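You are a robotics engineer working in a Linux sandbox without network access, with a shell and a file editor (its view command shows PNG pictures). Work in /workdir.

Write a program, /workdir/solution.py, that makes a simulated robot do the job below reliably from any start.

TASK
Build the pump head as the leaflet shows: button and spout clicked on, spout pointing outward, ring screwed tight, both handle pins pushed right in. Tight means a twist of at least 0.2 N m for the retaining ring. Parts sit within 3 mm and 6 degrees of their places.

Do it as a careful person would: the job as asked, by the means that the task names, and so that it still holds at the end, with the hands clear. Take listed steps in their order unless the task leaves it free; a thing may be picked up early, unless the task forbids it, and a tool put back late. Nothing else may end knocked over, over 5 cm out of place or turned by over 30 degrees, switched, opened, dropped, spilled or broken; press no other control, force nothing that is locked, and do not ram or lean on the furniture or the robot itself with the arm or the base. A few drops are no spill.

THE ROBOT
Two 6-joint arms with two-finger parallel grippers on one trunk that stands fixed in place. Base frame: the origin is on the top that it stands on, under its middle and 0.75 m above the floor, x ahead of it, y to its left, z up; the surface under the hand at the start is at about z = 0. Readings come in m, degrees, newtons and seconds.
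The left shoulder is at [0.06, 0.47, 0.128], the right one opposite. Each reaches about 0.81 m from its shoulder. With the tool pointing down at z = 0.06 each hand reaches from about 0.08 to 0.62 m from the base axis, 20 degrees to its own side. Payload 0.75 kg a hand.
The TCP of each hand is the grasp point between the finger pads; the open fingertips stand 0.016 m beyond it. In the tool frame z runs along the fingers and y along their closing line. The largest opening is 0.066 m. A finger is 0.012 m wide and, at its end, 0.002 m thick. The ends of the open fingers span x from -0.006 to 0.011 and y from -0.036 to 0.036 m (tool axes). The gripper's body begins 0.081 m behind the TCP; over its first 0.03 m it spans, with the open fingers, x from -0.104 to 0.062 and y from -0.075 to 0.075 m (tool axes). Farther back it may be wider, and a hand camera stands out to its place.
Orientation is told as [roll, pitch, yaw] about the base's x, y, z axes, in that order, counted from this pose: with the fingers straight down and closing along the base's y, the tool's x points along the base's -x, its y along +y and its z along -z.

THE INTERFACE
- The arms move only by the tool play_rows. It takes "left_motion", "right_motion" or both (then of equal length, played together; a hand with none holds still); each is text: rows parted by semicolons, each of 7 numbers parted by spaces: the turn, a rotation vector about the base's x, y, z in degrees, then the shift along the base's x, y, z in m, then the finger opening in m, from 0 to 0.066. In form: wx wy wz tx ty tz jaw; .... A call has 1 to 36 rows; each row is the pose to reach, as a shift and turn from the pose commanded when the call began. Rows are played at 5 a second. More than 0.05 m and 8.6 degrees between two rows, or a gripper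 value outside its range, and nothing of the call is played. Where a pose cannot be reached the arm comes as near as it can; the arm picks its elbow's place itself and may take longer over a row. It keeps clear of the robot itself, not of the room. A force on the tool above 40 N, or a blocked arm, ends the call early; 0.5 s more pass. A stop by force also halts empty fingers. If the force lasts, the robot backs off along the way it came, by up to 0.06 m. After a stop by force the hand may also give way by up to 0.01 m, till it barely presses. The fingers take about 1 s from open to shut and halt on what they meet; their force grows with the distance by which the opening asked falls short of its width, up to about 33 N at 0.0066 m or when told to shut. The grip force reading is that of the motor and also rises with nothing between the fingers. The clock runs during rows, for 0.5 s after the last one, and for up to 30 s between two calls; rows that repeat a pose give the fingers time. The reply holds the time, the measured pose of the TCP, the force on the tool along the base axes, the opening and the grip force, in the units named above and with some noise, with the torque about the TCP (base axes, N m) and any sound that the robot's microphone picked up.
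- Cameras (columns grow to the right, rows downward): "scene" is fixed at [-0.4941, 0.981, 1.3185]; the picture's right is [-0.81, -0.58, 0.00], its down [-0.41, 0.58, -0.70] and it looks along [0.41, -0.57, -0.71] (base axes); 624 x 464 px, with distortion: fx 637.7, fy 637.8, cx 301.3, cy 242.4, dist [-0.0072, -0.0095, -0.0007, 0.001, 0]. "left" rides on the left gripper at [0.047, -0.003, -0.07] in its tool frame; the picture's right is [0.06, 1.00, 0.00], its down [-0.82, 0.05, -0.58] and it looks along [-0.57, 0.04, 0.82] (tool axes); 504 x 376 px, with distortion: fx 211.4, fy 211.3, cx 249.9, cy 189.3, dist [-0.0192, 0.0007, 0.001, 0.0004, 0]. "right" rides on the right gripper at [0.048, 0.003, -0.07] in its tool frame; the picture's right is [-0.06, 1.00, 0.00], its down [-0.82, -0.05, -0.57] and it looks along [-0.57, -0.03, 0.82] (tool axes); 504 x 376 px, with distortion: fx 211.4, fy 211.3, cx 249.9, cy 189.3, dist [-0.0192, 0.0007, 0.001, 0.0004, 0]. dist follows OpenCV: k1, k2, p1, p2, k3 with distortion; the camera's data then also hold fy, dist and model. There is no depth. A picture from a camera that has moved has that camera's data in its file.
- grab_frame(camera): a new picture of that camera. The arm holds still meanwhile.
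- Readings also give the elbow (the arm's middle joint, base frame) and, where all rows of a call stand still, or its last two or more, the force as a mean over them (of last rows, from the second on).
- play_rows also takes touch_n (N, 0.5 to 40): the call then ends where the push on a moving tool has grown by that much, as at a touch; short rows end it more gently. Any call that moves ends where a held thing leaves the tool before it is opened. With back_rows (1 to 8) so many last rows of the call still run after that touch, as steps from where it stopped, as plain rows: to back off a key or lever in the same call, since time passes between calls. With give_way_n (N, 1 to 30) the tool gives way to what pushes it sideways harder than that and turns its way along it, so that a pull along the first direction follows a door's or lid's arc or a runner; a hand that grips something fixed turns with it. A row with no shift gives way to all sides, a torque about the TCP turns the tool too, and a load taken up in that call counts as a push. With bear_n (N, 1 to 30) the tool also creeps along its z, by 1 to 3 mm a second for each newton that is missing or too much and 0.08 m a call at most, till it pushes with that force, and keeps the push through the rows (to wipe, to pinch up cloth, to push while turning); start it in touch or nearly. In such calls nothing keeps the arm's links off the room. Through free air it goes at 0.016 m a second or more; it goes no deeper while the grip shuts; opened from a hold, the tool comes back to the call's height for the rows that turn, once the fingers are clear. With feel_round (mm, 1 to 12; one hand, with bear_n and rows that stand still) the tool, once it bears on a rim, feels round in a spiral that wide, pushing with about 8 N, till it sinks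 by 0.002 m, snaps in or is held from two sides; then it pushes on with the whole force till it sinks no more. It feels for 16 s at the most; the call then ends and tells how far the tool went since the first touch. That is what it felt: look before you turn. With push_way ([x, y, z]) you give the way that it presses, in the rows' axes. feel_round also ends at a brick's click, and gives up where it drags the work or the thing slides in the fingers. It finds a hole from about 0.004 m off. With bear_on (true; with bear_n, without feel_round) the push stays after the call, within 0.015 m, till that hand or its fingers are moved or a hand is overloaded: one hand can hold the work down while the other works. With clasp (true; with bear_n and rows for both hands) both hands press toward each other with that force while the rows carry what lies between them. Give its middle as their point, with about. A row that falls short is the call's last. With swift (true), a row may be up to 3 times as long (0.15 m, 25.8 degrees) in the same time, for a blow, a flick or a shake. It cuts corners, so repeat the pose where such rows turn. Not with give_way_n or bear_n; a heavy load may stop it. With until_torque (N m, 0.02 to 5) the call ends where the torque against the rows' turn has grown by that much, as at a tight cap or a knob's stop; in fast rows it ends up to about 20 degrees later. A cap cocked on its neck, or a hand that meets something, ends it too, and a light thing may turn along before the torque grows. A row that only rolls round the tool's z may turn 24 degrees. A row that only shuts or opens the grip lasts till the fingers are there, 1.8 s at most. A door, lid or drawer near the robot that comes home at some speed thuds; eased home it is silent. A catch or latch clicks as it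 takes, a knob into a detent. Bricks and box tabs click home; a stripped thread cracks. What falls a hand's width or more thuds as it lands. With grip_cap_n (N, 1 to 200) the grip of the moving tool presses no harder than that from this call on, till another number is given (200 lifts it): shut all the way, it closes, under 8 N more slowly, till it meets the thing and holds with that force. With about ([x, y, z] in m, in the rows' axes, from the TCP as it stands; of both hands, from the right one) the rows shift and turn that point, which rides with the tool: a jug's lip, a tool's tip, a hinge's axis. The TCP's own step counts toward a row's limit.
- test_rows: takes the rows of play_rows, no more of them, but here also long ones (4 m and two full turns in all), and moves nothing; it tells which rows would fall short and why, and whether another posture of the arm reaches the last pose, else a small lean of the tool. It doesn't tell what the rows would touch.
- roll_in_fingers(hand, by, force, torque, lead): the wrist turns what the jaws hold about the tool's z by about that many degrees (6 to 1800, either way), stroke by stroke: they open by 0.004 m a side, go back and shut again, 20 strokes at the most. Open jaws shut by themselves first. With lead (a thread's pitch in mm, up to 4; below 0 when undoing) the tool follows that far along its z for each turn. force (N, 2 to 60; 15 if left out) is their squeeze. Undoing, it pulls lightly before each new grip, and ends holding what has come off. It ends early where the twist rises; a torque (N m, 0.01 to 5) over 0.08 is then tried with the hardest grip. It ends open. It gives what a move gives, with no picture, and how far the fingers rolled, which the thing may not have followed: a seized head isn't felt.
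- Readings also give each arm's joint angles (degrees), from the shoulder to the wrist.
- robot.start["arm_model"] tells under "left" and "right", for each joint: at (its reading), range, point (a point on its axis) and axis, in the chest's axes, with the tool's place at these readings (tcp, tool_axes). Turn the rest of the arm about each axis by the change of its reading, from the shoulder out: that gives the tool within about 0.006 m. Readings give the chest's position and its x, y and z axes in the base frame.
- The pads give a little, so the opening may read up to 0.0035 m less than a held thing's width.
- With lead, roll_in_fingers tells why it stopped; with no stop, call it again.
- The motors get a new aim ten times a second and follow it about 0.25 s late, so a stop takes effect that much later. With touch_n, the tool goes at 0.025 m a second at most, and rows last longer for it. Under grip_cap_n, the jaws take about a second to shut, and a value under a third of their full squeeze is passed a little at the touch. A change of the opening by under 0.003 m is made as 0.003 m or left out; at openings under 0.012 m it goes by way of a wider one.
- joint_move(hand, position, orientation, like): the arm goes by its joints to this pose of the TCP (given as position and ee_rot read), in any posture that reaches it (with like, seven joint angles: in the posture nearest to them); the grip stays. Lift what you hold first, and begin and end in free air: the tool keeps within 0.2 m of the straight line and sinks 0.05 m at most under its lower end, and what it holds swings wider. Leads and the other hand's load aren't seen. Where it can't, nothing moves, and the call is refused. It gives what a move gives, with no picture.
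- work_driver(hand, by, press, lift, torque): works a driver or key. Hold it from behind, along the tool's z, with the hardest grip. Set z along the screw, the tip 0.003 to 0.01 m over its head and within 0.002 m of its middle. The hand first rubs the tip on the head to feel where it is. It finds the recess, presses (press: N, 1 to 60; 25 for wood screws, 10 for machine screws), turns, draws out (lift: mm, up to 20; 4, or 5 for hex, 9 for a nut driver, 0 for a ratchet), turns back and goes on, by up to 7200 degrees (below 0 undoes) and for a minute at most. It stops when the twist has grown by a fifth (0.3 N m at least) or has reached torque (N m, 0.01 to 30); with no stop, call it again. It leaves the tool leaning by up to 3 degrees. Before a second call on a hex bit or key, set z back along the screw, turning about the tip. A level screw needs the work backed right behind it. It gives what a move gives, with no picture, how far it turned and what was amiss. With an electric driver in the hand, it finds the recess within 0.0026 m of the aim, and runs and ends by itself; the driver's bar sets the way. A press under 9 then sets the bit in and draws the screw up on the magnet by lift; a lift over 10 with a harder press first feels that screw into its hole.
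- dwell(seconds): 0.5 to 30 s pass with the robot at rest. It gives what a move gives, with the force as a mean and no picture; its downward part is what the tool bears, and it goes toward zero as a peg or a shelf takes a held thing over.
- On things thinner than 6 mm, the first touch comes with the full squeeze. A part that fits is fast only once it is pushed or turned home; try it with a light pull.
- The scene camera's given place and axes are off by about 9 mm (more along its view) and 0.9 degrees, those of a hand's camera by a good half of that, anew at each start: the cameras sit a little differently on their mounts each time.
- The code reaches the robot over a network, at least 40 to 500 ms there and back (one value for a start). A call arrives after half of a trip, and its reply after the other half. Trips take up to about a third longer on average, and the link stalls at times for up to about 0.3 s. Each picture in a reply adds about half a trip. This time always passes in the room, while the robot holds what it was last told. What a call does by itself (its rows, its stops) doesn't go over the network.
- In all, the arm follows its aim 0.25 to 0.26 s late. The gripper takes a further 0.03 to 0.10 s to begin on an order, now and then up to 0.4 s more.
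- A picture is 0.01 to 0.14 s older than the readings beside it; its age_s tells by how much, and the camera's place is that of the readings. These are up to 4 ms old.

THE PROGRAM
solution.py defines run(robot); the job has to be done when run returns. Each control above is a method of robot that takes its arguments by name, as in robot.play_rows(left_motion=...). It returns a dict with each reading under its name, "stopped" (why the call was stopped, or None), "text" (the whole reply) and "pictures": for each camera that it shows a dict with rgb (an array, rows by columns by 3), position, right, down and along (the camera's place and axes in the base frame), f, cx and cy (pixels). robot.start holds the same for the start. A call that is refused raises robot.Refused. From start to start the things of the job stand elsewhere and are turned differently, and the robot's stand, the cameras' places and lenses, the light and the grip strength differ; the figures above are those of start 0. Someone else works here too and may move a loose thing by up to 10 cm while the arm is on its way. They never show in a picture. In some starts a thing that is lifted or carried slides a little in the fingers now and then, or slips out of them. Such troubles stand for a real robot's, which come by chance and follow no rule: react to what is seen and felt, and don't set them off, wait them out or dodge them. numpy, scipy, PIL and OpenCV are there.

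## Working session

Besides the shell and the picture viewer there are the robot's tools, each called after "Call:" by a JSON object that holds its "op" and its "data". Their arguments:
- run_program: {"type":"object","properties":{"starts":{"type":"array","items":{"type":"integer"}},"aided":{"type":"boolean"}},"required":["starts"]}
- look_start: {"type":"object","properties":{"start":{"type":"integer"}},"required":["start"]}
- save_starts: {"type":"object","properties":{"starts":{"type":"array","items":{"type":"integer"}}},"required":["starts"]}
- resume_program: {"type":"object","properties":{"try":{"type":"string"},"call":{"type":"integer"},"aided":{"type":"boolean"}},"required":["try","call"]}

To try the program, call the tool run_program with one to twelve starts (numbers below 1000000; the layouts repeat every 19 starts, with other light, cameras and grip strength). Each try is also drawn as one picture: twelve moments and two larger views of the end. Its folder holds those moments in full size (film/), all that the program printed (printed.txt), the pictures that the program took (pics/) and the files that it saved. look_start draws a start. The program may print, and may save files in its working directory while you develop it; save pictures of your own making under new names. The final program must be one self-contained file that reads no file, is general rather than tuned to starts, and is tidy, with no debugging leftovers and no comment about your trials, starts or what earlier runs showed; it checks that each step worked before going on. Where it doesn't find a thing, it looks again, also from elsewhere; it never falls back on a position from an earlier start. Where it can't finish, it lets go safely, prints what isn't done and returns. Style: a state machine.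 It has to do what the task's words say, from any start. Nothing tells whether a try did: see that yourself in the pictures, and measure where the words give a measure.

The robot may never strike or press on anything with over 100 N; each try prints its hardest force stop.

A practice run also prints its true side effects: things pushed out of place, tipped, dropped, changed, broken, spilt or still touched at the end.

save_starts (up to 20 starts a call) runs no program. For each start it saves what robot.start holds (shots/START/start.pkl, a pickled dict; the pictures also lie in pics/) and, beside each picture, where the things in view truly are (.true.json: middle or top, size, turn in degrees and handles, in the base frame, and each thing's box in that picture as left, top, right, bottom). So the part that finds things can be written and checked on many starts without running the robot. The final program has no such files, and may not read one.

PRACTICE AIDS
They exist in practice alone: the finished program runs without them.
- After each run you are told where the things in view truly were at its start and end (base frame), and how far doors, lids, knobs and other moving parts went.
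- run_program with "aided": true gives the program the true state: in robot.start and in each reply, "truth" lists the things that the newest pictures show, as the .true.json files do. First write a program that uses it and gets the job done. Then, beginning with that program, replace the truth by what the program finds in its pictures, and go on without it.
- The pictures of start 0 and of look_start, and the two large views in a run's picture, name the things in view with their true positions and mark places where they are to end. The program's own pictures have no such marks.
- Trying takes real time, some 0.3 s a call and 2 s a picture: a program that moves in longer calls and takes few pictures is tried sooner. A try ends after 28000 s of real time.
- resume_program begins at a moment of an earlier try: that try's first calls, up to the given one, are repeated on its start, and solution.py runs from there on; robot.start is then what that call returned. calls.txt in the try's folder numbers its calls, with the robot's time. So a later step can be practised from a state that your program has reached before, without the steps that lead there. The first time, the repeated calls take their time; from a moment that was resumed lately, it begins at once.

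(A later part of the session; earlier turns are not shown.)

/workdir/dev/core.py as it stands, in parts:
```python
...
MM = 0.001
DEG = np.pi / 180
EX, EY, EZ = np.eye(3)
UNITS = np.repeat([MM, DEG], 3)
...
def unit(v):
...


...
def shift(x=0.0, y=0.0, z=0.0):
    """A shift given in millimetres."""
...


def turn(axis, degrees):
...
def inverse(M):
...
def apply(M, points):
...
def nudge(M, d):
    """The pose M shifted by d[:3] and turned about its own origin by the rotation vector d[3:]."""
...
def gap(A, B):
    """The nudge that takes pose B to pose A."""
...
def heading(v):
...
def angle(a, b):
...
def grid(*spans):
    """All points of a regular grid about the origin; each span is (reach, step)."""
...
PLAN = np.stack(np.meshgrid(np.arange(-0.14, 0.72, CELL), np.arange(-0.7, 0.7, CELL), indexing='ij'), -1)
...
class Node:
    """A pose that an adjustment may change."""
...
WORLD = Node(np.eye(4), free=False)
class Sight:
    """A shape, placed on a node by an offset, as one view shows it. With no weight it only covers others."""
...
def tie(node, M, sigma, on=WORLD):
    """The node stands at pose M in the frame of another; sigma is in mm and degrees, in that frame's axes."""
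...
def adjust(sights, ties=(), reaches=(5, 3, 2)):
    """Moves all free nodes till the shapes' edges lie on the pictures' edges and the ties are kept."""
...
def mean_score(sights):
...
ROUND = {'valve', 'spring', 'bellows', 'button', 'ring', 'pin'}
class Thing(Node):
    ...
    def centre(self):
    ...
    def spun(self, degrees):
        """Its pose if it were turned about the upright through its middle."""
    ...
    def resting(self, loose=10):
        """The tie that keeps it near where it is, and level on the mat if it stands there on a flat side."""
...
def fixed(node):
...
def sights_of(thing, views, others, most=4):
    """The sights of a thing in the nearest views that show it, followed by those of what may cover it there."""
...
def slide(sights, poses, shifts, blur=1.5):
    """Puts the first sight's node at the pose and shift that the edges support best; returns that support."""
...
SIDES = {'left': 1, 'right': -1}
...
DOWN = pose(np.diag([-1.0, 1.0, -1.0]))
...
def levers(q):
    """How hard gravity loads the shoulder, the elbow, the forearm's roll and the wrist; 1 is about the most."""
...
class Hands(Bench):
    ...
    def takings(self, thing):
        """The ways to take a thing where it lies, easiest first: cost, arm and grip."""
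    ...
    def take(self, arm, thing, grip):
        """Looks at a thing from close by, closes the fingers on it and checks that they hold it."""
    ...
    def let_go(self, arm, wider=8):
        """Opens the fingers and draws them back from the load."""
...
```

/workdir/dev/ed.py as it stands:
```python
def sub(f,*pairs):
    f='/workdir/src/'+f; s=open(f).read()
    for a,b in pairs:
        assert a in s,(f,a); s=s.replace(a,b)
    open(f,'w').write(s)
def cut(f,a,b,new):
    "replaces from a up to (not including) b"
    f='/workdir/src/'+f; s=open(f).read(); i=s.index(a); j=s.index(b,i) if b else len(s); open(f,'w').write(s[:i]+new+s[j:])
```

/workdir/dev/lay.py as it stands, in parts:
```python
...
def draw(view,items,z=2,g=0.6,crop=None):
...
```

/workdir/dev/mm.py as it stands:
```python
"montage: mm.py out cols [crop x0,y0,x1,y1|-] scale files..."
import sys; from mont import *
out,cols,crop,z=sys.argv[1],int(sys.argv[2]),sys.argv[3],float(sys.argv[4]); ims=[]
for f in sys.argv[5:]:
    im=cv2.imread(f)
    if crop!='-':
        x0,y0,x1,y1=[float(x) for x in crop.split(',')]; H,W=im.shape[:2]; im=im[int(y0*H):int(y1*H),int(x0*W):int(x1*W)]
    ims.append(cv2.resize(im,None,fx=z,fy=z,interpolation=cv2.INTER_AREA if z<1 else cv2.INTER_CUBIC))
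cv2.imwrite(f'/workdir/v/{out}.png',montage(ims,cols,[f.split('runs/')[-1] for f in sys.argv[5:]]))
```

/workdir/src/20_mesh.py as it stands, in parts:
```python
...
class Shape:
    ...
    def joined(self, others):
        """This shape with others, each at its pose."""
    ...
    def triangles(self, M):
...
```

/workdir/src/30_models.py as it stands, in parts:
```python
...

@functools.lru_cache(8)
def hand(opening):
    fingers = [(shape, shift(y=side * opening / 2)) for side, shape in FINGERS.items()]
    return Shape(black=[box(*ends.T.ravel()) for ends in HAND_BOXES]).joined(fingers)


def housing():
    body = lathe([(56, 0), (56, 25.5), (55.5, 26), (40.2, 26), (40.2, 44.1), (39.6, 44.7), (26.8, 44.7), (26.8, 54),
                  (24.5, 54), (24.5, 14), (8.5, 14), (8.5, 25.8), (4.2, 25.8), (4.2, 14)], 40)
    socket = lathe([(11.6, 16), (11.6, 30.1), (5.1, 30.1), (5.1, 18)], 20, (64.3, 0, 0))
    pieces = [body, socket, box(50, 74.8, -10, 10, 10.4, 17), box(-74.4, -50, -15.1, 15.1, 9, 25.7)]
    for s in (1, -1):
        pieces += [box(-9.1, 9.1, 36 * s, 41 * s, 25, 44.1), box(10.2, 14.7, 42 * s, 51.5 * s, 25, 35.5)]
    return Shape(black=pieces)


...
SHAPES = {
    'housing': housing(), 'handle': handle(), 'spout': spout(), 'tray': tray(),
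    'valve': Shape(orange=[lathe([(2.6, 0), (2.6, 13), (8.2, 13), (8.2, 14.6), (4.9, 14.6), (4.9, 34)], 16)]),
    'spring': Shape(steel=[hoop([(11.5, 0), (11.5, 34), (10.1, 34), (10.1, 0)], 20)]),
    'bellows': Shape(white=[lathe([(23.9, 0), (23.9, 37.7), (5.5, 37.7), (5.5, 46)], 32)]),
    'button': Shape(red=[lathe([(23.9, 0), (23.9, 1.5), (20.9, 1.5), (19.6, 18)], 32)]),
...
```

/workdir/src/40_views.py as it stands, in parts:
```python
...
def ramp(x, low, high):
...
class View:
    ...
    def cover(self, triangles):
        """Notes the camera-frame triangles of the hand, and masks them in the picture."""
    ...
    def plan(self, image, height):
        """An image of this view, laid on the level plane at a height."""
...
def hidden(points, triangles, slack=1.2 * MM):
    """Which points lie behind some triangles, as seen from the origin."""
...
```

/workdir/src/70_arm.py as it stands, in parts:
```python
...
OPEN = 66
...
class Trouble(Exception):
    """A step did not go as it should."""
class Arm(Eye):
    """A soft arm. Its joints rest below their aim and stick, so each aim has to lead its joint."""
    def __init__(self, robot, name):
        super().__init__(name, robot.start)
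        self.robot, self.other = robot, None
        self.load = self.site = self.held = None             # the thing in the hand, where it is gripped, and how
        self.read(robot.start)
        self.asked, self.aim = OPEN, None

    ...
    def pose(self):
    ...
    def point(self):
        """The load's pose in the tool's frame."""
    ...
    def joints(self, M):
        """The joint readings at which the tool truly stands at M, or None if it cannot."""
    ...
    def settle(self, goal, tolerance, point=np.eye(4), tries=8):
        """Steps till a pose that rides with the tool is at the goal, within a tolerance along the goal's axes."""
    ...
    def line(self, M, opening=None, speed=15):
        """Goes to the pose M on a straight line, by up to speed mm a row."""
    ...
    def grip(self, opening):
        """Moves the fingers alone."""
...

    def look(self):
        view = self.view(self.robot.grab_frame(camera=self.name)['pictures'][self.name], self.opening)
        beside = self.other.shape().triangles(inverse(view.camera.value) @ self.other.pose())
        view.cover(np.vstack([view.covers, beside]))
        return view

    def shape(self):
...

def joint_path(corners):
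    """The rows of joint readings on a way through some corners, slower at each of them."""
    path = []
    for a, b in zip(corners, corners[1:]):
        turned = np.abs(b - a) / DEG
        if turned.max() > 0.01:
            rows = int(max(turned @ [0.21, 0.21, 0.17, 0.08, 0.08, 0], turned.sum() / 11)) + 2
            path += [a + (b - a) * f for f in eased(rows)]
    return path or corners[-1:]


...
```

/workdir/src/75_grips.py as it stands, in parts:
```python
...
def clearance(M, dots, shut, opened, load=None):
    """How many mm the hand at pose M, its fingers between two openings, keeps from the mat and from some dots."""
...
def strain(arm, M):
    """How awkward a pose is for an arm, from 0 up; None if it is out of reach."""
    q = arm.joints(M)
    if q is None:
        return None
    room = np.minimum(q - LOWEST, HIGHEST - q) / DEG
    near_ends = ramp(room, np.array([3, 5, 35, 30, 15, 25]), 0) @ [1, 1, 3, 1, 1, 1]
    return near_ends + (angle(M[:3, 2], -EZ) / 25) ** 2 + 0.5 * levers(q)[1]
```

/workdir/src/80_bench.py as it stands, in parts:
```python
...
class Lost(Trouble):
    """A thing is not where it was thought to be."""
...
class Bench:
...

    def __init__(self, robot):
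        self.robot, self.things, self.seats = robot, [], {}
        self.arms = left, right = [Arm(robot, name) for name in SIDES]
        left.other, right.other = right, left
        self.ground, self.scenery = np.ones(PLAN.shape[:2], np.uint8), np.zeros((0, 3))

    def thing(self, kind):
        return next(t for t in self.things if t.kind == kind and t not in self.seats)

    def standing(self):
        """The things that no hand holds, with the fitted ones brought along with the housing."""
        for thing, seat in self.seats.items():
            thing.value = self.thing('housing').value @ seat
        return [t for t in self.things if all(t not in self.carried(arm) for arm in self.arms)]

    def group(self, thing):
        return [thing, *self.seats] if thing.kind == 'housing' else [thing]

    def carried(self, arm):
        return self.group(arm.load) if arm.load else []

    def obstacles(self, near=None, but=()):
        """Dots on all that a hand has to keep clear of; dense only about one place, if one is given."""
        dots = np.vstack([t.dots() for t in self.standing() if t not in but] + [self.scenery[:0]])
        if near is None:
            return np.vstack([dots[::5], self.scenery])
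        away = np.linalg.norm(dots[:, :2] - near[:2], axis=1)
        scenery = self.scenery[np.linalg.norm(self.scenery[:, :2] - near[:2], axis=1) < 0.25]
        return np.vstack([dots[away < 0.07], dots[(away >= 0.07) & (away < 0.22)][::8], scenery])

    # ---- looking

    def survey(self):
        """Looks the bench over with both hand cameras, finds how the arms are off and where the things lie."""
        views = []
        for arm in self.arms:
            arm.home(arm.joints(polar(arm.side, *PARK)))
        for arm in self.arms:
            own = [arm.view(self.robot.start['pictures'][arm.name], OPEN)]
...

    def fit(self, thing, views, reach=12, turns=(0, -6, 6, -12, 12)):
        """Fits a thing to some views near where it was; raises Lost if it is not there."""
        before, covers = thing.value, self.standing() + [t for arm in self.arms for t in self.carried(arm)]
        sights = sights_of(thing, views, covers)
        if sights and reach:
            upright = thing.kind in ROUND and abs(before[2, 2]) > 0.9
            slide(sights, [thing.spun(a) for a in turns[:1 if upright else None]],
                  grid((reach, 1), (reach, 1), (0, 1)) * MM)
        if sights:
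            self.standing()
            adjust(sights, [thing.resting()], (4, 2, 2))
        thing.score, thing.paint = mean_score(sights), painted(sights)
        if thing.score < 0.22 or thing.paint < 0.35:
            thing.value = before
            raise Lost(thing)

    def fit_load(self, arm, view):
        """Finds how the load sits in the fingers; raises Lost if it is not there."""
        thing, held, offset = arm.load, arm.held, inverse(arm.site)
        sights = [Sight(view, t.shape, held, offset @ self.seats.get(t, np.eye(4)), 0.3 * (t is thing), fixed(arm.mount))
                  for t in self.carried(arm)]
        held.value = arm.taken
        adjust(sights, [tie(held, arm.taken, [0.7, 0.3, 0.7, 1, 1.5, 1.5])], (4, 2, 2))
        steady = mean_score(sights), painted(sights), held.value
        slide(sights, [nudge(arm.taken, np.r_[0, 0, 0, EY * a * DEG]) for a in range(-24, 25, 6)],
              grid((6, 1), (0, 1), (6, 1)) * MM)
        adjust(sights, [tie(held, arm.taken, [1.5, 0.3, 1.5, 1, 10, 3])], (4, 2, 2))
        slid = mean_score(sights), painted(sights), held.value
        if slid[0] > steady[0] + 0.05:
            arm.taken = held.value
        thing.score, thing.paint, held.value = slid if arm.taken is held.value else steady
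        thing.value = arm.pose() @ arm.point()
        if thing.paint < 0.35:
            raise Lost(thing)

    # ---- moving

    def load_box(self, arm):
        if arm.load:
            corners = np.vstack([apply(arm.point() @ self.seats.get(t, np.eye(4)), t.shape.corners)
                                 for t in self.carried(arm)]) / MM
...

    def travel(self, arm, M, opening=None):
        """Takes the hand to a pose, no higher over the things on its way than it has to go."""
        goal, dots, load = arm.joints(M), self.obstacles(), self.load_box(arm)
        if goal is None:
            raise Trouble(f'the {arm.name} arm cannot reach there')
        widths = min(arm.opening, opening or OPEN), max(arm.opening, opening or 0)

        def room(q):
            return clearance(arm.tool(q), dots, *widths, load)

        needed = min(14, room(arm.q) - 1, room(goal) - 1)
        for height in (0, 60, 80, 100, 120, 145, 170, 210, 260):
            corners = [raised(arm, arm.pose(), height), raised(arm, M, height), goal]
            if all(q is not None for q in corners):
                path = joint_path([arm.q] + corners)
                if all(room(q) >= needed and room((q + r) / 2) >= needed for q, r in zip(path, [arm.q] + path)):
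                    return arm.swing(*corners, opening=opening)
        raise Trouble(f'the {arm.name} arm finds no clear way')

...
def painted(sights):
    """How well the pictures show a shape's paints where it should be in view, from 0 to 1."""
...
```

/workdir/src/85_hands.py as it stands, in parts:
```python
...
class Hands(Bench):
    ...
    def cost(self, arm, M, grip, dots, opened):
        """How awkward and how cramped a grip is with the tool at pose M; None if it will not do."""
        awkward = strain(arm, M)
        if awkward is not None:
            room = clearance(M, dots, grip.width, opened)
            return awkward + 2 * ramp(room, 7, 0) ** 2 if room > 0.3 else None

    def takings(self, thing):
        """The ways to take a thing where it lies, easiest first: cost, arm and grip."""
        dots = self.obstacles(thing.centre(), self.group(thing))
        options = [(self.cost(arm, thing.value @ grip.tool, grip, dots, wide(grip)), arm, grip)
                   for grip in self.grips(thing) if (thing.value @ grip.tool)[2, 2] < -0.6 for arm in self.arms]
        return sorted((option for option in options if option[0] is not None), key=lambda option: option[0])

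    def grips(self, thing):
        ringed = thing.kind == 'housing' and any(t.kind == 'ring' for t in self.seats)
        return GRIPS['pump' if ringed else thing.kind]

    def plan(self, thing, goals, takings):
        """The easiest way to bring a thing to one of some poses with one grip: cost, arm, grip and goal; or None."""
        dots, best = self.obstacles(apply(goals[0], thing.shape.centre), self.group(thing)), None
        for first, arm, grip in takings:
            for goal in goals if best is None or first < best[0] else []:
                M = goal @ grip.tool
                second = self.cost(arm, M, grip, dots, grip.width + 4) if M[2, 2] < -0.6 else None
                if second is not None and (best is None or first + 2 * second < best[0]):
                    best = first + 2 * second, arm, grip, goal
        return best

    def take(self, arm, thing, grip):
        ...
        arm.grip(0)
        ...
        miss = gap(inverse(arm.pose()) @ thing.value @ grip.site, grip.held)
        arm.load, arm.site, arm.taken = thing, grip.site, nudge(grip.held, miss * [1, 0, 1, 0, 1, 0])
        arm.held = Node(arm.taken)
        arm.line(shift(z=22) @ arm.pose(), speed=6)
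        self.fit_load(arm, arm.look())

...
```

```bash
cd /workdir; export OMP_NUM_THREADS=1 OPENBLAS_NUM_THREADS=1; cd dev; python3 - <<'E'
from ed import *
sub('30_models.py',("def housing():",'''@functools.lru_cache(8)
def hand_dots(opening):
    dots = hand(opening).dots
    return np.vstack([dots[::12], dots[dots[:, 2] > -0.03]])


def housing():'''))
cut('70_arm.py',"    def look(self):","def joint_path",'''    def look(self, camera=None):
        """A new view, from where the joints put the camera or from where it is known to be."""
        view = self.view(self.robot.grab_frame(camera=self.name)['pictures'][self.name], self.opening)
        view.camera = camera or view.camera
        beside = hand(round(self.other.opening)).triangles(inverse(view.camera.value) @ self.other.pose())
        view.cover(np.vstack([view.covers, beside]))
        return view

    def dots(self):
        """Dots on the hand and its load."""
        dots = apply(self.pose(), hand_dots(round(self.opening)))
        return np.vstack([dots, apply(self.pose() @ self.point(), self.load.shape.dots[::5])]) if self.load else dots


''')
sub('70_arm.py',("self.load = self.site = self.held = None             # the thing in the hand, where it is gripped, and how",
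"self.load = self.site = None                         # the thing in the hand and the site where it is gripped\n        self.taken = self.held = None                        # that site in the tool's frame, when last sure and now"))
sub('75_grips.py',("return near_ends + (angle(M[:3, 2], -EZ) / 25) ** 2 + 0.5 * levers(q)[1]","return near_ends + 0.5 * levers(q)[1]"))
cut('80_bench.py',"    def __init__(self, robot):","    # ---- looking",'''    def __init__(self, robot):
        self.robot, self.things, self.fitted = robot, [], {}
        self.arms = left, right = [Arm(robot, name) for name in SIDES]
        left.other, right.other = right, left
        self.ground, self.scenery = np.ones(PLAN.shape[:2], np.uint8), np.zeros((0, 3))

    def thing(self, kind):
        return next(t for t in self.things if t.kind == kind)

    def standing(self):
        return [t for t in self.things if all(t is not arm.load for arm in self.arms)]

    def join(self, thing, seat):
        """Counts a part as one with the housing from now on."""
        self.things.remove(thing)
        self.fitted[thing] = seat
        visible = [(t.shape, M) for t, M in self.fitted.items() if t.kind not in ('valve', 'spring')]
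        self.thing('housing').shape = SHAPES['housing'].joined(visible)

    def obstacles(self, near=None, but=None):
        """Dots on all that a hand has to keep clear of; dense only about one place, if one is given."""
        dots = np.vstack([t.dots() for t in self.standing() if t is not but] + [self.scenery[:0]])
        if near is None:
            return np.vstack([dots[::5], self.scenery])
        away = np.linalg.norm(dots[:, :2] - near[:2], axis=1)
        scenery = self.scenery[np.linalg.norm(self.scenery[:, :2] - near[:2], axis=1) < 0.3]
        return np.vstack([dots[away < 0.07], dots[(away >= 0.07) & (away < 0.3)][::8], scenery])

''')
cut('80_bench.py',"    def fit(self, thing","    def travel(",'''    def fit(self, thing, views, reach=12, turns=(0, -6, 6, -12, 12)):
        """Fits a thing to some views near where it was; raises Lost if it is not there."""
        for arm in self.arms:
            if arm.load and arm.load is not thing:
                arm.load.value = arm.pose() @ arm.point()
        before, sights = thing.value, sights_of(thing, views, self.things)
        if sights and reach:
            upright = thing.kind in ROUND and abs(before[2, 2]) > 0.9
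            slide(sights, [thing.spun(a) for a in turns[:1 if upright else None]],
                  grid((reach, 1), (reach, 1), (0, 1)) * MM)
        if sights:
            adjust(sights, [thing.resting()], (4, 2, 2))
        thing.score, thing.paint = mean_score(sights), painted(sights)
        if thing.score < 0.22 or thing.paint < 0.35:
            thing.value = before
            raise Lost(thing)

    def fit_load(self, arm, view):
        """Finds how the load sits in the fingers; raises Lost if it is not there."""
        thing, held = arm.load, Node(arm.taken)
        sights = [Sight(view, thing.shape, held, inverse(arm.site), 0.3, fixed(arm.mount))]
        adjust(sights, [tie(held, arm.taken, [0.7, 0.3, 0.7, 1, 1.5, 1.5])], (4, 2, 2))
        steady = mean_score(sights), painted(sights), held.value
        slide(sights, [nudge(arm.taken, np.r_[0, 0, 0, EY * a * DEG]) for a in range(-24, 25, 6)],
              grid((6, 1), (0, 1), (6, 1)) * MM)
        adjust(sights, [tie(held, arm.taken, [1.5, 0.3, 1.5, 1, 10, 3])], (4, 2, 2))
        slid = mean_score(sights), painted(sights), held.value
        if slid[0] > steady[0] + 0.05:
            arm.taken = held.value
        thing.score, thing.paint, arm.held = slid if arm.taken is held.value else steady
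        thing.value = arm.pose() @ arm.point()
        if thing.paint < 0.35:
            raise Lost(thing)

    # ---- moving

    def load_box(self, arm):
        if arm.load:
            corners = apply(arm.point(), arm.load.shape.corners) / MM
            return np.array([corners.min(0), corners.max(0)])

''')
sub('80_bench.py',("goal, dots, load = arm.joints(M), self.obstacles(), self.load_box(arm)","goal, load = arm.joints(M), self.load_box(arm)\n        dots = np.vstack([self.obstacles(), arm.other.dots()])"))
sub('85_hands.py',("return awkward + 2 * ramp(room, 7, 0) ** 2 if room > 0.3 else None","return awkward + (angle(M[:3, 2], -EZ) / 25) ** 2 + 2 * ramp(room, 7, 0) ** 2 if room > 0.3 else None"),
("self.obstacles(thing.centre(), self.group(thing))","self.obstacles(thing.centre(), thing)"),
("for t in self.seats)","for t in self.fitted)"),("thing.shape.centre), self.group(thing))","thing.shape.centre), thing)"),
("""        arm.load, arm.site, arm.taken = thing, grip.site, nudge(grip.held, miss * [1, 0, 1, 0, 1, 0])
        arm.held = Node(arm.taken)
""","""        arm.load, arm.site = thing, grip.site
        arm.taken = arm.held = nudge(grip.held, miss * [1, 0, 1, 0, 1, 0])
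"""))
open('/workdir/src/88_fitting.py','w').write('''# ------------------------------------------------------------------------- watching with the other hand

LOOKOUTS = [(turn(EZ, around) @ turn(EY, tilt) @ shift(z=away) @ turn(EZ, roll) @ DOWN @ turn(EY, 15) @ shift(-47, 0, 70),
             away) for around in range(0, 360, 20) for tilt in (30, 42, 54, 66) for away in (140, 165, 200, 250)
            for roll in (0, 35, -35, 180, 145, -145)]


class Watch(Hands):
    """While one hand fits a part, the other looks on from the side."""

    def lookout_for(self, arm, goal):
        """The pose from which the other hand best sees the housing and the load, when that is at the goal."""
        M, housing, load = goal @ inverse(arm.point()), self.thing('housing'), arm.load.shape
        target = apply(goal, load.centre * [0, 0, 0.5])
        around = housing.dots()[np.linalg.norm(housing.dots() - target, axis=1) < 0.02 + load.radius]
        marks = np.vstack([apply(goal, load.dots[load.few]), around[np.linspace(0, len(around) - 1, 140).astype(int)]])
        covers = np.vstack([hand(round(arm.opening)).triangles(M), load.triangles(goal),
                            housing.shape.triangles(housing.value)])
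        dots = np.vstack([self.obstacles(target)] + [apply(shift(z=z) @ M, hand_dots(OPEN)) for z in (-25, 10, 45)])
        options, best = [], (np.inf, None)
        for offset, away in LOOKOUTS:
            W = pose(p=target) @ offset
            camera = apply(W, arm.other.mount.value[:3, 3])
            awkward = strain(arm.other, W)
            if awkward is not None:
                options.append((0.3 * awkward + np.log(away / (0.4 + abs(unit(camera - target) @ M[:3, 1]))), W, camera))
        for cost, W, camera in sorted(options, key=lambda option: option[0]):
            if cost < best[0] and clearance(W, dots, OPEN, OPEN) > 12:
                seen = (~hidden(marks - camera, covers - camera)).reshape(2, -1).mean(1)
                cost -= 0.7 * np.log(np.clip(seen / 0.35, 0.01, 1)).sum()
                best = min(best, (cost, W), key=lambda option: option[0])
        if best[1] is None:
            raise Trouble(f'the {arm.other.name} hand finds no place to look on')
        return best[1]

    def post(self, arm, seat):
        """Posts the other hand to watch the load go to a pose in the housing's frame."""
        housing = self.thing('housing')
        self.travel(arm.other, self.lookout_for(arm, housing.value @ seat), OPEN)
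        view = arm.other.look()
        self.fit(housing, [view], 20)
        self.lookout = view.camera

    def agree(self, arm):
        """Shifts what the watching hand has seen to where the working hand sees it."""
        housing, view = self.thing('housing'), arm.look()
        before = housing.value
        self.fit_load(arm, view)
        self.fit(housing, [view], 10, turns=[0])
        change = pose(p=housing.value[:3, 3] - before[:3, 3])
        housing.value, self.lookout.value = change @ before, change @ self.lookout.value

    def watch(self, arm, reach=3):
        """Finds the load and the housing in the pictures of both hands at once."""
        housing, own, far = self.thing('housing'), arm.look(), arm.other.look(self.lookout)
        self.fit_load(arm, own)
        site, cameras = Node(arm.pose() @ arm.held), {own: fixed(own.camera), far: self.lookout}
        pump = [Sight(view, housing.shape, housing, camera=camera) for view, camera in cameras.items()]
        load = [Sight(view, arm.load.shape, site, inverse(arm.site), 0, camera) for view, camera in cameras.items()]
        slide(pump + load, [housing.spun(a * reach) for a in (0, -1, 1)], grid((reach, 1), (reach, 1), (0, 1)) * MM)
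        load[0].weight, load[1].weight = 0.3, 1
        adjust(pump + load, [housing.resting(), tie(site, arm.held, [1, 0.4, 1, 1.5, 4, 2], Node(arm.pose(), False)),
                             tie(self.lookout, arm.other.camera(far.q), [3, 3, 3, 0.7, 0.7, 0.7])], (4, 3, 2))
        arm.taken = arm.held = inverse(arm.pose()) @ site.value
        arm.load.value = arm.pose() @ arm.point()
        self.scores = [s.score for s in pump + load]
        return own, far

    def off(self, arm, seat):
        """How far the load is from a pose in the housing's frame, in mm and degrees along that pose's axes."""
        return gap(inverse(self.thing('housing').value @ seat) @ arm.pose() @ arm.point(), np.eye(4)) / UNITS

    def offer(self, arm, seat, tolerance):
        """Holds the load at a pose in the housing's frame, till the pictures agree."""
        for _ in range(4):
            arm.settle(self.thing('housing').value @ seat, tolerance, arm.point())
            self.watch(arm)
            if (abs(self.off(arm, seat)) < 1.3 * np.array(tolerance)).all():
                return
''')
E
cd ..; python3 build.py; cat > dev/exp.py <<'E'
"Dev only: checkpoints and reports for experiments."
import sys,time,io,os,glob; from core import *; from spy import *; import core
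class P(pickle.Pickler):
    def persistent_id(s,o): return 'robot' if isinstance(o,Spy) else 'world' if o is WORLD else None
class U(pickle.Unpickler):
    def persistent_load(s,k): return s.robot if k=='robot' else WORLD
    def find_class(s,m,n): return TOP[0] if m=='core' and n in('Fitter','Watch','Hands','Bench','Job') else super().find_class(m,n)
TOP=[[c for c in vars(core).values() if isinstance(c,type) and issubclass(c,Bench)][-1]]
def save(b,tag):
    with open(f'state_{tag}.pkl','wb') as f: P(f).dump((b.robot.n,b))
    open("marks.txt","a").write(f"{tag} {b.robot.n}\n")
def restore(robot,run,tag):
    u=U(open(f'/workdir/runs/{run}/state_{tag}.pkl','rb')); u.robot=robot; n,b=u.load()
    if robot: robot.n=n
    if hasattr(b,'seats'):
        b.fitted={}
        for t,M in b.seats.items(): b.join(t,M)
        del b.seats
        for a in b.arms:
            if isinstance(a.held,Node): a.held=a.held.value
    return b
def true(robot,name):
    return [(t['centre'],t['yaw'],t['tilt'],t['foot_top_z']) for t in robot.truth or [] if name in t['name']]
def snap(b,views,name,z=2):
    from lay import draw
    items=[(t.shape,t.value) for t in b.things]
    cv2.imwrite(f'{name}.png',np.hstack([draw(v,items,z) for v in (views if isinstance(views,(list,tuple)) else [views])]))
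def rel(robot,name):
    a=true(robot,name); h=true(robot,'housing')
    return (((np.array(a[0][0][:2])-h[0][0][:2])/MM).round().tolist(), a[0][2], a[0][3]) if a and h else (a,h)
NAME=dict(valve='valve',spring='spring',bellows='bellows',button='pump button',ring='retaining',spout='spout',handle='carrying',pin='pin')
def sounds(r): return [l for l in r['text'].split('\n') if not l.startswith(('left_','right_','chest','clock','left joints','right joints'))]
def here(): return os.getcwd().split('start')[-1]
E
cd dev; python3 - <<'E'
from exp import *
b=restore(None,'027_start4','handle_offered'); h=b.thing('housing'); arm=[a for a in b.arms if a.load][0]
h.value=h.spun(125-heading(h.value[:3,0])); print(h.value[:3,3],arm.name)
t=time.time(); W=b.lookout_for(arm,h.value@shift(-4,0,47)); print(time.time()-t); print(W, arm.other.joints(W)/DEG)
E
```

```text
Traceback (most recent call last):
  File "<stdin>", line 2, in <module>
  File "/workdir/dev/exp.py", line 17, in restore
    for t,M in b.seats.items(): b.join(t,M)
                                ~~~~~~^^^^^
  File "/workdir/dev/core.py", line 1225, in join
    self.thing('housing').shape = SHAPES['housing'].joined(visible)
                                  ~~~~~~~~~~~~~~~~~~~~~~~~^^^^^^^^^
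  File "/workdir/dev/core.py", line 173, in joined
    for paint, meshes in shape.painted.items():
                         ^^^^^^^^^^^^^
AttributeError: 'Shape' object has no attribute 'painted'. Did you mean: 'paint'?
```

```bash
cd /workdir; export OMP_NUM_THREADS=1 OPENBLAS_NUM_THREADS=1; sed -i "s/    if hasattr(b,'seats'):/    for t in b.things+list(getattr(b,'fitted',[])): t.shape=SHAPES[t.kind]\n    if not hasattr(b,'seats') and b.fitted:\n        t=list(b.fitted)[-1]; b.things.append(t); b.join(t,b.fitted[t])\n    if hasattr(b,'seats'):/" dev/exp.py; cd dev; python3 - <<'E'
from exp import *
b=restore(None,'027_start4','handle_offered'); h=b.thing('housing'); arm=[a for a in b.arms if a.load][0]
h.value=h.spun(125-heading(h.value[:3,0])); print(h.value[:3,3],arm.name)
t=time.time(); W=b.lookout_for(arm,h.value@shift(-4,0,47)); print(time.time()-t); print(W, arm.other.joints(W)/DEG)
E
```

```text
[ 0.24 -0.01 -0.  ] right
0.40206170082092285
[[-0.66  0.75 -0.03  0.24]
 [ 0.57  0.47 -0.67  0.07]
 [-0.49 -0.46 -0.74  0.14]
 [ 0.    0.    0.    1.  ]] [ 54.3   -0.02 118.11  47.14  37.5  -28.18]
```

```bash
cd /workdir; cat > solution.py <<'E'
import sys; sys.path.insert(0,'/workdir/dev')
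from exp import *
def run(robot):
    robot=Spy(robot); b=restore(robot,f'025_start{here()}','ring'); h=b.thing('housing'); print(heading(h.value[:3,0]))
    h.value=h.spun(125-heading(h.value[:3,0]))
    th=b.thing('handle')
    cost,arm,grip,goal=b.plan(th,[h.value@shift(z=26)],[t for t in b.takings(th) if abs(t[2].held[2,2])>.999])
    b.take(arm,th,grip); b.post(arm,shift(-4,0,47)); print(heading(h.value[:3,0]),h.score,true(robot,'housing'))
    b.travel(arm,h.value@shift(-4,0,78)@inverse(arm.point())); b.agree(arm); snap(b,b.watch(arm),'above',2); print(b.off(arm,np.eye(4)),np.array(b.scores))
    arm.line(h.value@shift(-4,0,49)@inverse(arm.point()),speed=6); n=robot.n
    b.offer(arm,shift(-4,0,47),[1,.4,1,.6,.6,.5]); print('  calls',robot.n-n,'off',b.off(arm,np.eye(4)),np.array(b.scores),true(robot,'carrying')); snap(b,b.watch(arm),'offered',2); save(b,'handle_offered')
    for x,z in ((-4,41),(-4,33),(-4,27),(0,26),(3,26)):
        arm.line(h.value@shift(x,0,z)@inverse(arm.point()),speed=3); v=b.watch(arm,3); print(x,z,b.off(arm,np.eye(4)),np.array(b.scores),arm.force,true(robot,'housing')[0][:2],true(robot,'carrying'))
    snap(b,v,'in',2); b.let_go(arm); v=arm.other.look(b.lookout); b.fit(h,[v],3); b.fit(th,[v],3); snap(b,v,'done',3); print(gap(inverse(h.value)@th.value,np.eye(4))/UNITS,true(robot,'housing'),true(robot,'carrying')); save(b,'handle')
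E
```

```text
(no output)
```

Call:
{"op": "resume_program", "data": {"try": "025_start4", "call": 296, "aided": true}}

```text
start 4: the program crashed; ended at 615 s after 47 calls; force stops 0; side effects: none; picture: runs/029_start4/film.png
truly, at the start (base frame, m): pump housing middle [0.251, 0.019, 0.027], turned -162.0 degrees; air valve middle [0.448, 0.151, 0.017], turned 93.0 degrees; pump spring middle [0.443, 0.255, 0.017], turned -100.0 degrees; pump bellows middle [0.189, -0.279, 0.023], turned 105.0 degrees; carrying handle middle [0.376, -0.186, 0.008], turned 180.0 degrees; handle pin middle [0.366, 0.246, 0.016], turned 93.0 degrees; handle pin middle [0.366, 0.171, 0.016], turned 93.0 degrees; pump button middle [0.148, -0.152, 0.009], turned 45.0 degrees; retaining ring middle [0.289, -0.298, 0.01], turned 61.0 degrees; pouring spout middle [0.224, 0.321, 0.007], turned 3.0 degrees; leaflet middle [0.607, -0.027, 0.133], turned -93.0 degrees
truly, at the end (base frame, m): pump housing middle [0.233, -0.01, 0.027], turned -146.0 degrees; carrying handle middle [0.251, -0.038, 0.036], turned -146.0 degrees; handle pin middle [0.366, 0.246, 0.016], turned 93.0 degrees; handle pin middle [0.366, 0.171, 0.016], turned 93.0 degrees; pump button middle [0.233, -0.011, 0.067], turned 31.0 degrees; retaining ring middle [0.233, -0.011, 0.059], turned 61.0 degrees; pouring spout middle [0.224, 0.321, 0.007], turned 3.0 degrees; leaflet middle [0.607, -0.027, 0.133], turned -93.0 degrees
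122.2273898111127
124.26158390161004 0.4811367716629952 [([0.234, -0.011, 0.027], -145.0, 0, [0.0, 0.054])]
[-4.95 -0.76 77.59  0.75 -0.22 -0.17] [0.5  0.44 0.49 0.51]
  calls 6 off [-3.58  0.48 47.17  0.12 -0.04  0.14] [0.42 0.46 0.56 0.57] [([0.254, -0.042, 0.055], -145.0, 1, [0.047, 0.062])]
-4 41 [-3.26 -0.06 41.71 -0.68 -0.86  0.15] [0.47 0.45 0.58 0.56] [ 1.2  0.8 -0.3] ([0.234, -0.011, 0.027], -145.0) [([0.255, -0.042, 0.049], -145.0, 1, [0.04, 0.057])]
-4 33 [-4.14  0.29 32.22  0.08 -0.31  0.03] [0.52 0.47 0.59 0.56] [ 1.6  1.2 -1.7] ([0.233, -0.011, 0.027], -145.0) [([0.255, -0.043, 0.04], -145.0, 0, [0.032, 0.048])]
-4 27 [-4.1   0.35 28.13 -0.01 -0.32  0.35] [0.49 0.48 0.57 0.47] [-1.  -2.9 -0.4] ([0.233, -0.011, 0.027], -145.0) [([0.255, -0.043, 0.036], -145.0, 0, [0.028, 0.043])]
0 26 [-0.24 -1.17 27.06 -1.42  0.4  -0.11] [0.55 0.48 0.6  0.53] [2.4 3.5 3.6] ([0.233, -0.011, 0.027], -145.0) [([0.253, -0.039, 0.036], -146.0, 0, [0.028, 0.043])]
3 26 [ 0.59  0.22 29.29  1.6  -0.55  0.13] [0.49 0.49 0.53 0.56] [-0.9 -5.1 -1.3] ([0.233, -0.01, 0.027], -146.0) [([0.252, -0.038, 0.037], -146.0, 1, [0.028, 0.045])]
Traceback (most recent call last):
  File "solution.py", line 14, in run
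    snap(b,v,'in',2); b.let_go(arm); v=arm.other.look(b.lookout); b.fit(h,[v],3); b.fit(th,[v],3); snap(b,v,'done',3); print(gap(inverse(h.value)@th.value,np.eye(4))/UNITS,true(robot,'housing'),true(robot,'carrying')); save(b,'handle')
                                                                                  ~~~~~^^^^^^^^^^
  File "/workdir/dev/core.py", line 1279, in fit
    raise Lost(thing)
core.Lost: the handle is not where it was
```

```bash
cd /workdir/dev; python3 mm.py a 1 - 0.8 ../runs/029_start4/offered.png ../runs/029_start4/in.png; ls ../runs/029_start4/pics | tail -3
```

```text
389_left.png
393_left.json
393_left.png
```

View /workdir/v/a.png

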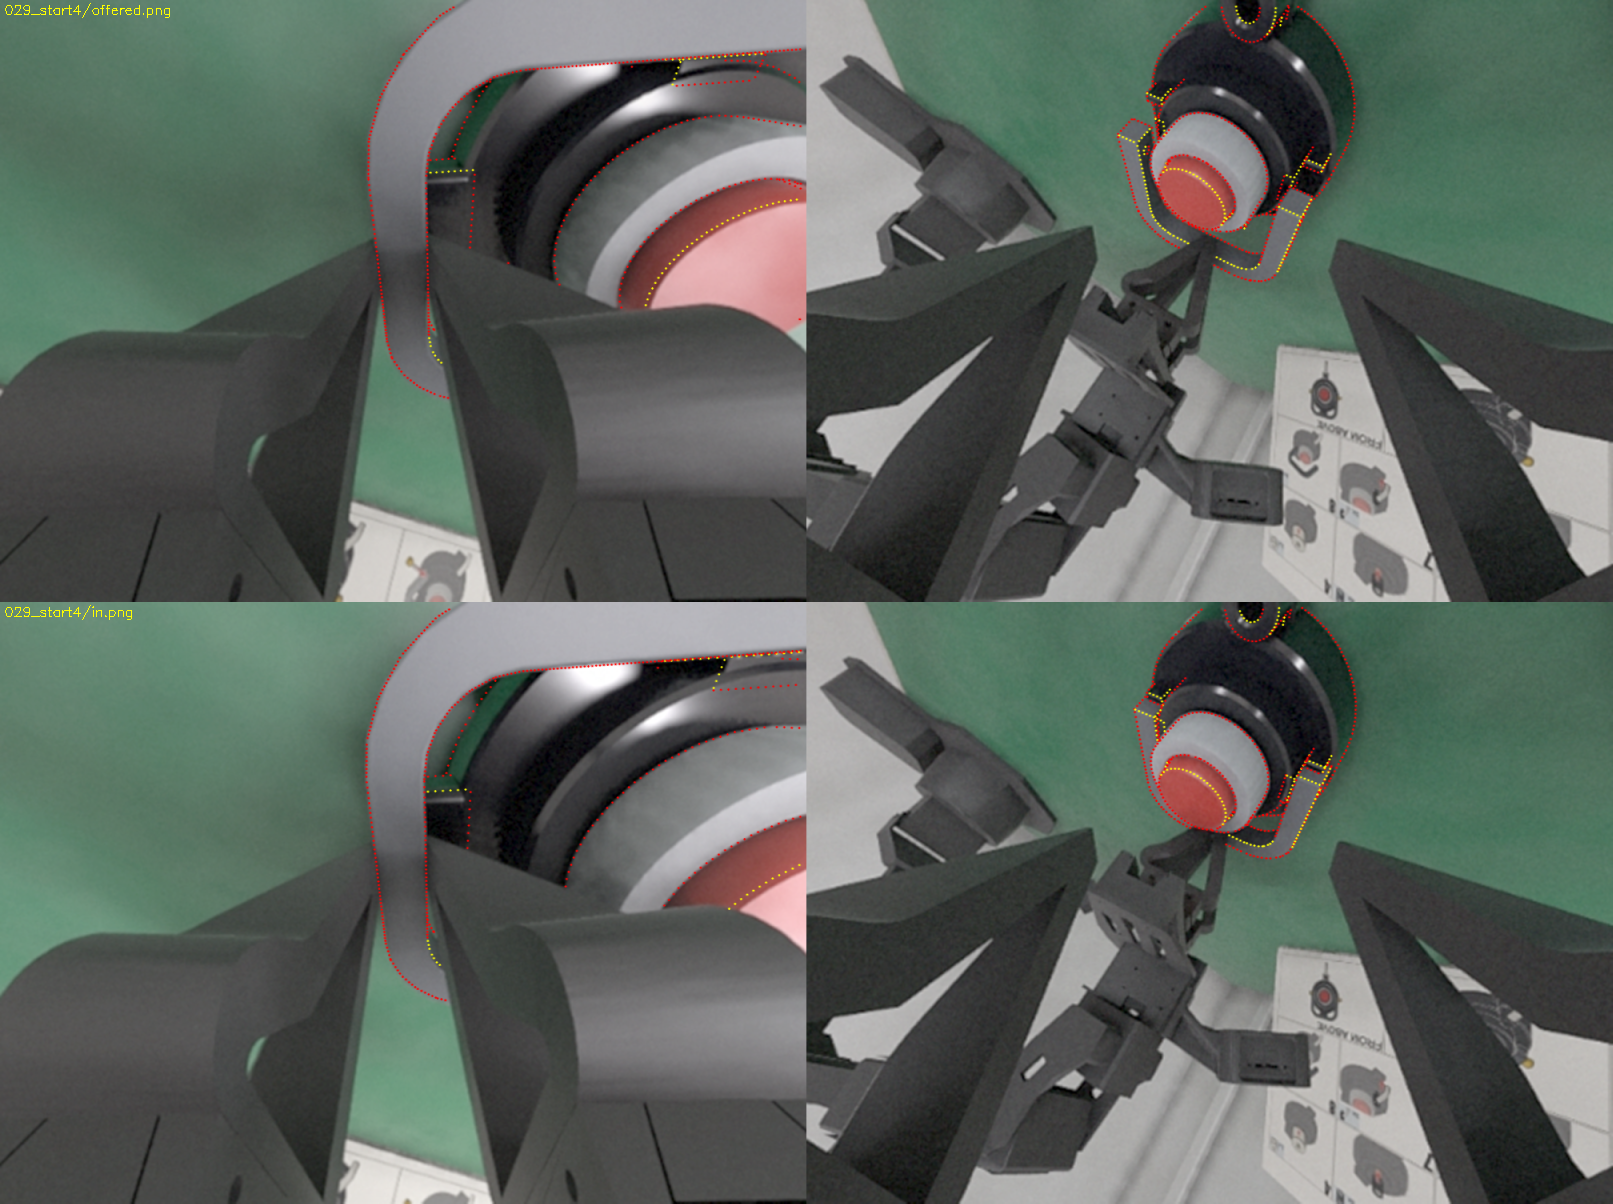

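```bash
cd /workdir/dev; python3 - <<'E'
import cv2,numpy as np
im=cv2.imread('../runs/029_start4/pics/393_left.png')
c=im[0:190,170:380]; c=(255*(c/255.)**0.55).astype(np.uint8)
cv2.imwrite('../v/a.png',cv2.resize(c,None,fx=6,fy=6,interpolation=cv2.INTER_CUBIC))
E
python3 - <<'E'
import pickle
L=pickle.load(open('/workdir/runs/006_start2/log.pkl','rb'))
print([ (e['name'],e['hand']) for e in L if e['kind']=='pic'])
E
```

```text
[('hous01', 'left'), ('hous02', 'left'), ('hous03', 'left'), ('hous04', 'left'), ('hous05', 'left'), ('hous06', 'left'), ('hous07', 'left'), ('hous08', 'left'), ('hous11', 'left'), ('hous12', 'left'), ('hous13', 'left'), ('hous15', 'left'), ('hous16', 'left'), ('spout00', 'left'), ('spout01', 'left'), ('spout02', 'left'), ('spout03', 'left'), ('spout04', 'left'), ('spout05', 'left'), ('valve04', 'left'), ('valve05', 'left'), ('pin00', 'left'), ('pin01', 'left'), ('pin02', 'left'), ('pin03', 'left'), ('pin04', 'left'), ('pin05', 'left'), ('handle00', 'right'), ('handle01', 'right'), ('handle02', 'right'), ('handle03', 'right'), ('handle04', 'right'), ('handle05', 'right'), ('ring00', 'right'), ('ring01', 'right'), ('ring02', 'right'), ('ring03', 'right'), ('bell01', 'right'), ('bell02', 'right'), ('bell03', 'right'), ('spring01', 'right'), ('spring02', 'right'), ('spring03', 'right')]
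```

View /workdir/v/a.png

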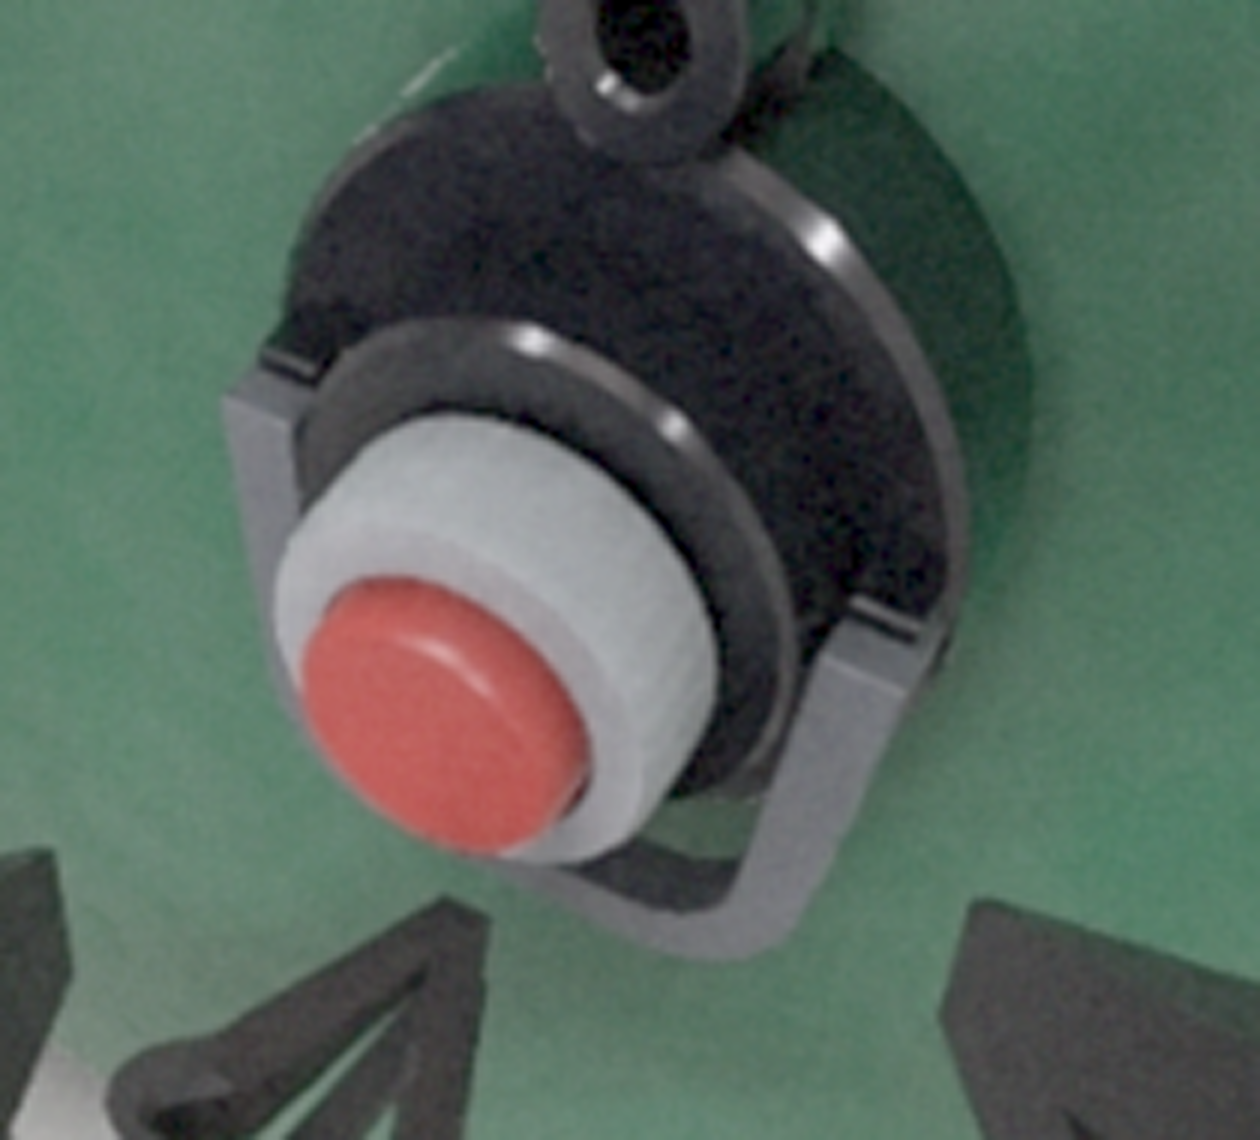

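```bash
cd /workdir/dev; cat dims.py; cat data.py; cat cu.py
```

```text
"Bundle adjustment of the recorded layouts against the truth; fits the dimensions of the parts."
from t2 import *; import os,copy
def kind(k): return k.rstrip('01')
def params():
    P={k:dict(p) for k,(b,p) in models.DIMS.items()}
    if os.path.exists('dims.pkl'):
        for k,p in pickle.load(open('dims.pkl','rb')).items(): P[k].update({a:b for a,b in p.items() if a in P[k]})
    return P
def shapes(P): return {k:models.DIMS[k][0](P[k]) for k in P}
def setup(s):
    eyes,V=views_of(s); P,T=true_parts(s); f=f'ba/{s}.pkl'
    if os.path.exists(f):
        st=pickle.load(open(f,'rb'))
        for h,e in eyes.items(): e.errors.value,e.mount.value=st[h]
        for v,C in zip(V,st['cams']): v.camera.value=C; v.eye.cover(v)
        nodes={k:Node(M) for k,M in {**P,**st['parts']}.items()}
    else: truth_line_up(V,P); nodes={k:Node(M) for k,M in P.items()}
    return eyes,V,P,T,nodes
def save(s,eyes,V,nodes):
    os.makedirs('ba',exist_ok=True)
    pickle.dump({**{h:(e.errors.value,e.mount.value) for h,e in eyes.items()},'cams':[v.camera.value for v in V],'parts':{k:n.value for k,n in nodes.items()}},open(f'ba/{s}.pkl','wb'))
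def problem(s,eyes,V,P,nodes,SH,sigma=(1,1,1,0.2,0.2,0.2)):
    sights=[]
    for v in V:
        for k,n in nodes.items():
            if s==0 and k=='spout' and V.index(v)>=16: continue
            c=apply(inverse(v.camera.value)@n.value,SH[kind(k)].centre); uv=v.project(c); m=SH[kind(k)].radius/max(c[2],0.02)*211
            if c[2]>0.02 and np.linalg.norm(c)<0.45 and (uv>-m).all() and (uv<v.size+m).all():
                sights.append(Sight(v,SH[kind(k)],n)); sights[-1].kind=kind(k)
    ties=[v.eye.hold(v,sigma) for v in V]+[e.usual_errors() for e in eyes.values()]
    for e in eyes.values(): ties.append(tie(e.mount,e.mount.value.copy(),[0.3,0.3,0.5,0.25,0.25,0.25]))
    for k,n in nodes.items():
        if k=='spout': ties.append(tie(n,n.value.copy(),[3,3,3,10,10,10]))
        else: ties.append(tie(n,P[k],[0.5,0.5,0.5,2,2,2] if 'pin' in k else [2,2,0.1,0.1,0.1,1] if k=='tray' else [0.4,0.4,0.1 if k!='spring' else 0.3,0.1,0.1,0.5]))
    return sights,ties
def work(a):
    s,PR,free,reaches=a; SH=shapes(PR); eyes,V,P,T,nodes=setup(s)
    sights,ties=problem(s,eyes,V,P,nodes,SH); adjust(sights,ties,reaches); save(s,eyes,V,nodes)
    dV={}
    for i,(k,p) in enumerate(free): dV.setdefault(k,[]).append((i,(models.DIMS[k][0]({**PR[k],p:PR[k][p]+0.01}).corners-SH[k].corners)/0.01))
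    terms=[]; D=Numbers(np.zeros(len(free)))
    for o in sights:
        if not o.count: continue
        ns,J,r,w=o.equations(0.8); X=np.zeros((len(r),len(free))); G=J[:,:3]@o.node.value[:3,:3]; E=o.shape.edges[o.edge]
        for i,d in dV.get(o.kind,[]): X[:,i]=np.sum(G*(d[E[:,0]]*(1-o.t[:,None])+d[E[:,1]]*o.t[:,None]),1)
        terms.append((ns+[D],np.hstack([J,X]),r,w))
    terms+=[(t.nodes,t.slopes(),t.misses(),1) for t in ties]
    solve(terms+[([D],np.eye(len(free)),np.zeros(len(free)),0.01)])
    H=np.linalg.inv(D.spread)
    res=np.array([gap(v.camera.value@inverse(v.eye.mount.value),v.eye.tool(v.q))/UNITS for v in V])
    sc={k:round(mean_score([o for o in sights if o.kind==k]),2) for k in SH}
    return H,H@D.value,res,sc,[e.errors.value/DEG for e in eyes.values()]
if __name__=='__main__':
    from multiprocessing import Pool
    fixed={'housing':'R0 H2 Zf','valve':'H','spring':'H t','bellows':'Hs','button':'H Zf','ring':'H','handle':'','pin':'H Rt Zt','spout':'H' if 'spout' in sys.argv else '*','tray':'H'}
    for it,reaches in enumerate(eval(sys.argv[1])):
        PR=params(); free=[(k,p) for k in PR for p in PR[k] if p not in fixed[k].split() and fixed[k]!='*']
        t=time.time()
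        with Pool(2) as pool: R=pool.map(work,[(s,PR,free,reaches) for s in range(1,19)],1)
        H=sum(r[0] for r in R)+np.eye(len(free))*0.3; d=np.linalg.solve(H,sum(r[1] for r in R)); sd=np.sqrt(np.diag(np.linalg.inv(H)))
        for (k,p),x in zip(free,d): PR[k][p]+=np.clip(1.3*x,-2,2)
        pickle.dump(PR,open('dims.pkl','wb')); res=np.vstack([r[2] for r in R])
        print(it,round(time.time()-t),'res',res.std(0),{k:round(float(np.mean([r[3][k] for r in R if r[3][k]] or [0])),2) for k in PR},flush=True)
    for k in PR: print(k,', '.join(f'{p}={PR[k][p]:.2f}({x:+.2f})' for (kk,p),x in zip(free,d) if kk==k))
    E=np.vstack([r[4] for r in R]); print('errors',E.mean(0),E.std(0))
import glob,pickle
def load(s):
    return pickle.load(open(glob.glob(f'/workdir/runs/0{"09" if s<12 else "10"}_start{s}/log.pkl')[0],'rb'))
"Closest views of a part, plain and with the model."
from dims import *
def closest(kinds,n=4,layouts=range(19)):
    PR=params(); SH=shapes(PR); out={k:[] for k in kinds}
    for s in layouts:
        eyes,V,P,T,nodes=setup(s)
        for k,nd in nodes.items():
            if kind(k) not in kinds: continue
            best=None
            for v in V:
                M=inverse(v.camera.value)@nd.value; sh=SH[kind(k)]; c=apply(M,sh.centre)
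                if c[2]>0.03 and v.shows(apply(M,sh.dots[::8]),[]).mean()>0.85 and (best is None or np.linalg.norm(c)<best[0]): best=(np.linalg.norm(c),v,c)
            if best:
                d,v,c=best; z=min(8,150/(sh.radius/c[2]*211)); P0=apply(nd.value,sh.centre); it=[(SH[kind(a)],b.value) for a,b in nodes.items()]
                out[kind(k)].append((d,s,draw(v,[],z,crop=(P0,300)),draw(v,it,z,crop=(P0,300))))
    return {k:sorted(o,key=lambda x:x[0])[:n] for k,o in out.items()}
if __name__=='__main__':
    n=int(sys.argv[1]); R=closest(sys.argv[2:],n); ims=[];lab=[]
    for k,o in R.items():
        for d,s,a,b in o: ims+=[a,b]; lab+=[f'{k} L{s} {d*1000:.0f}','']
    cv2.imwrite('/workdir/v/a.png',montage(ims,6,lab))
```

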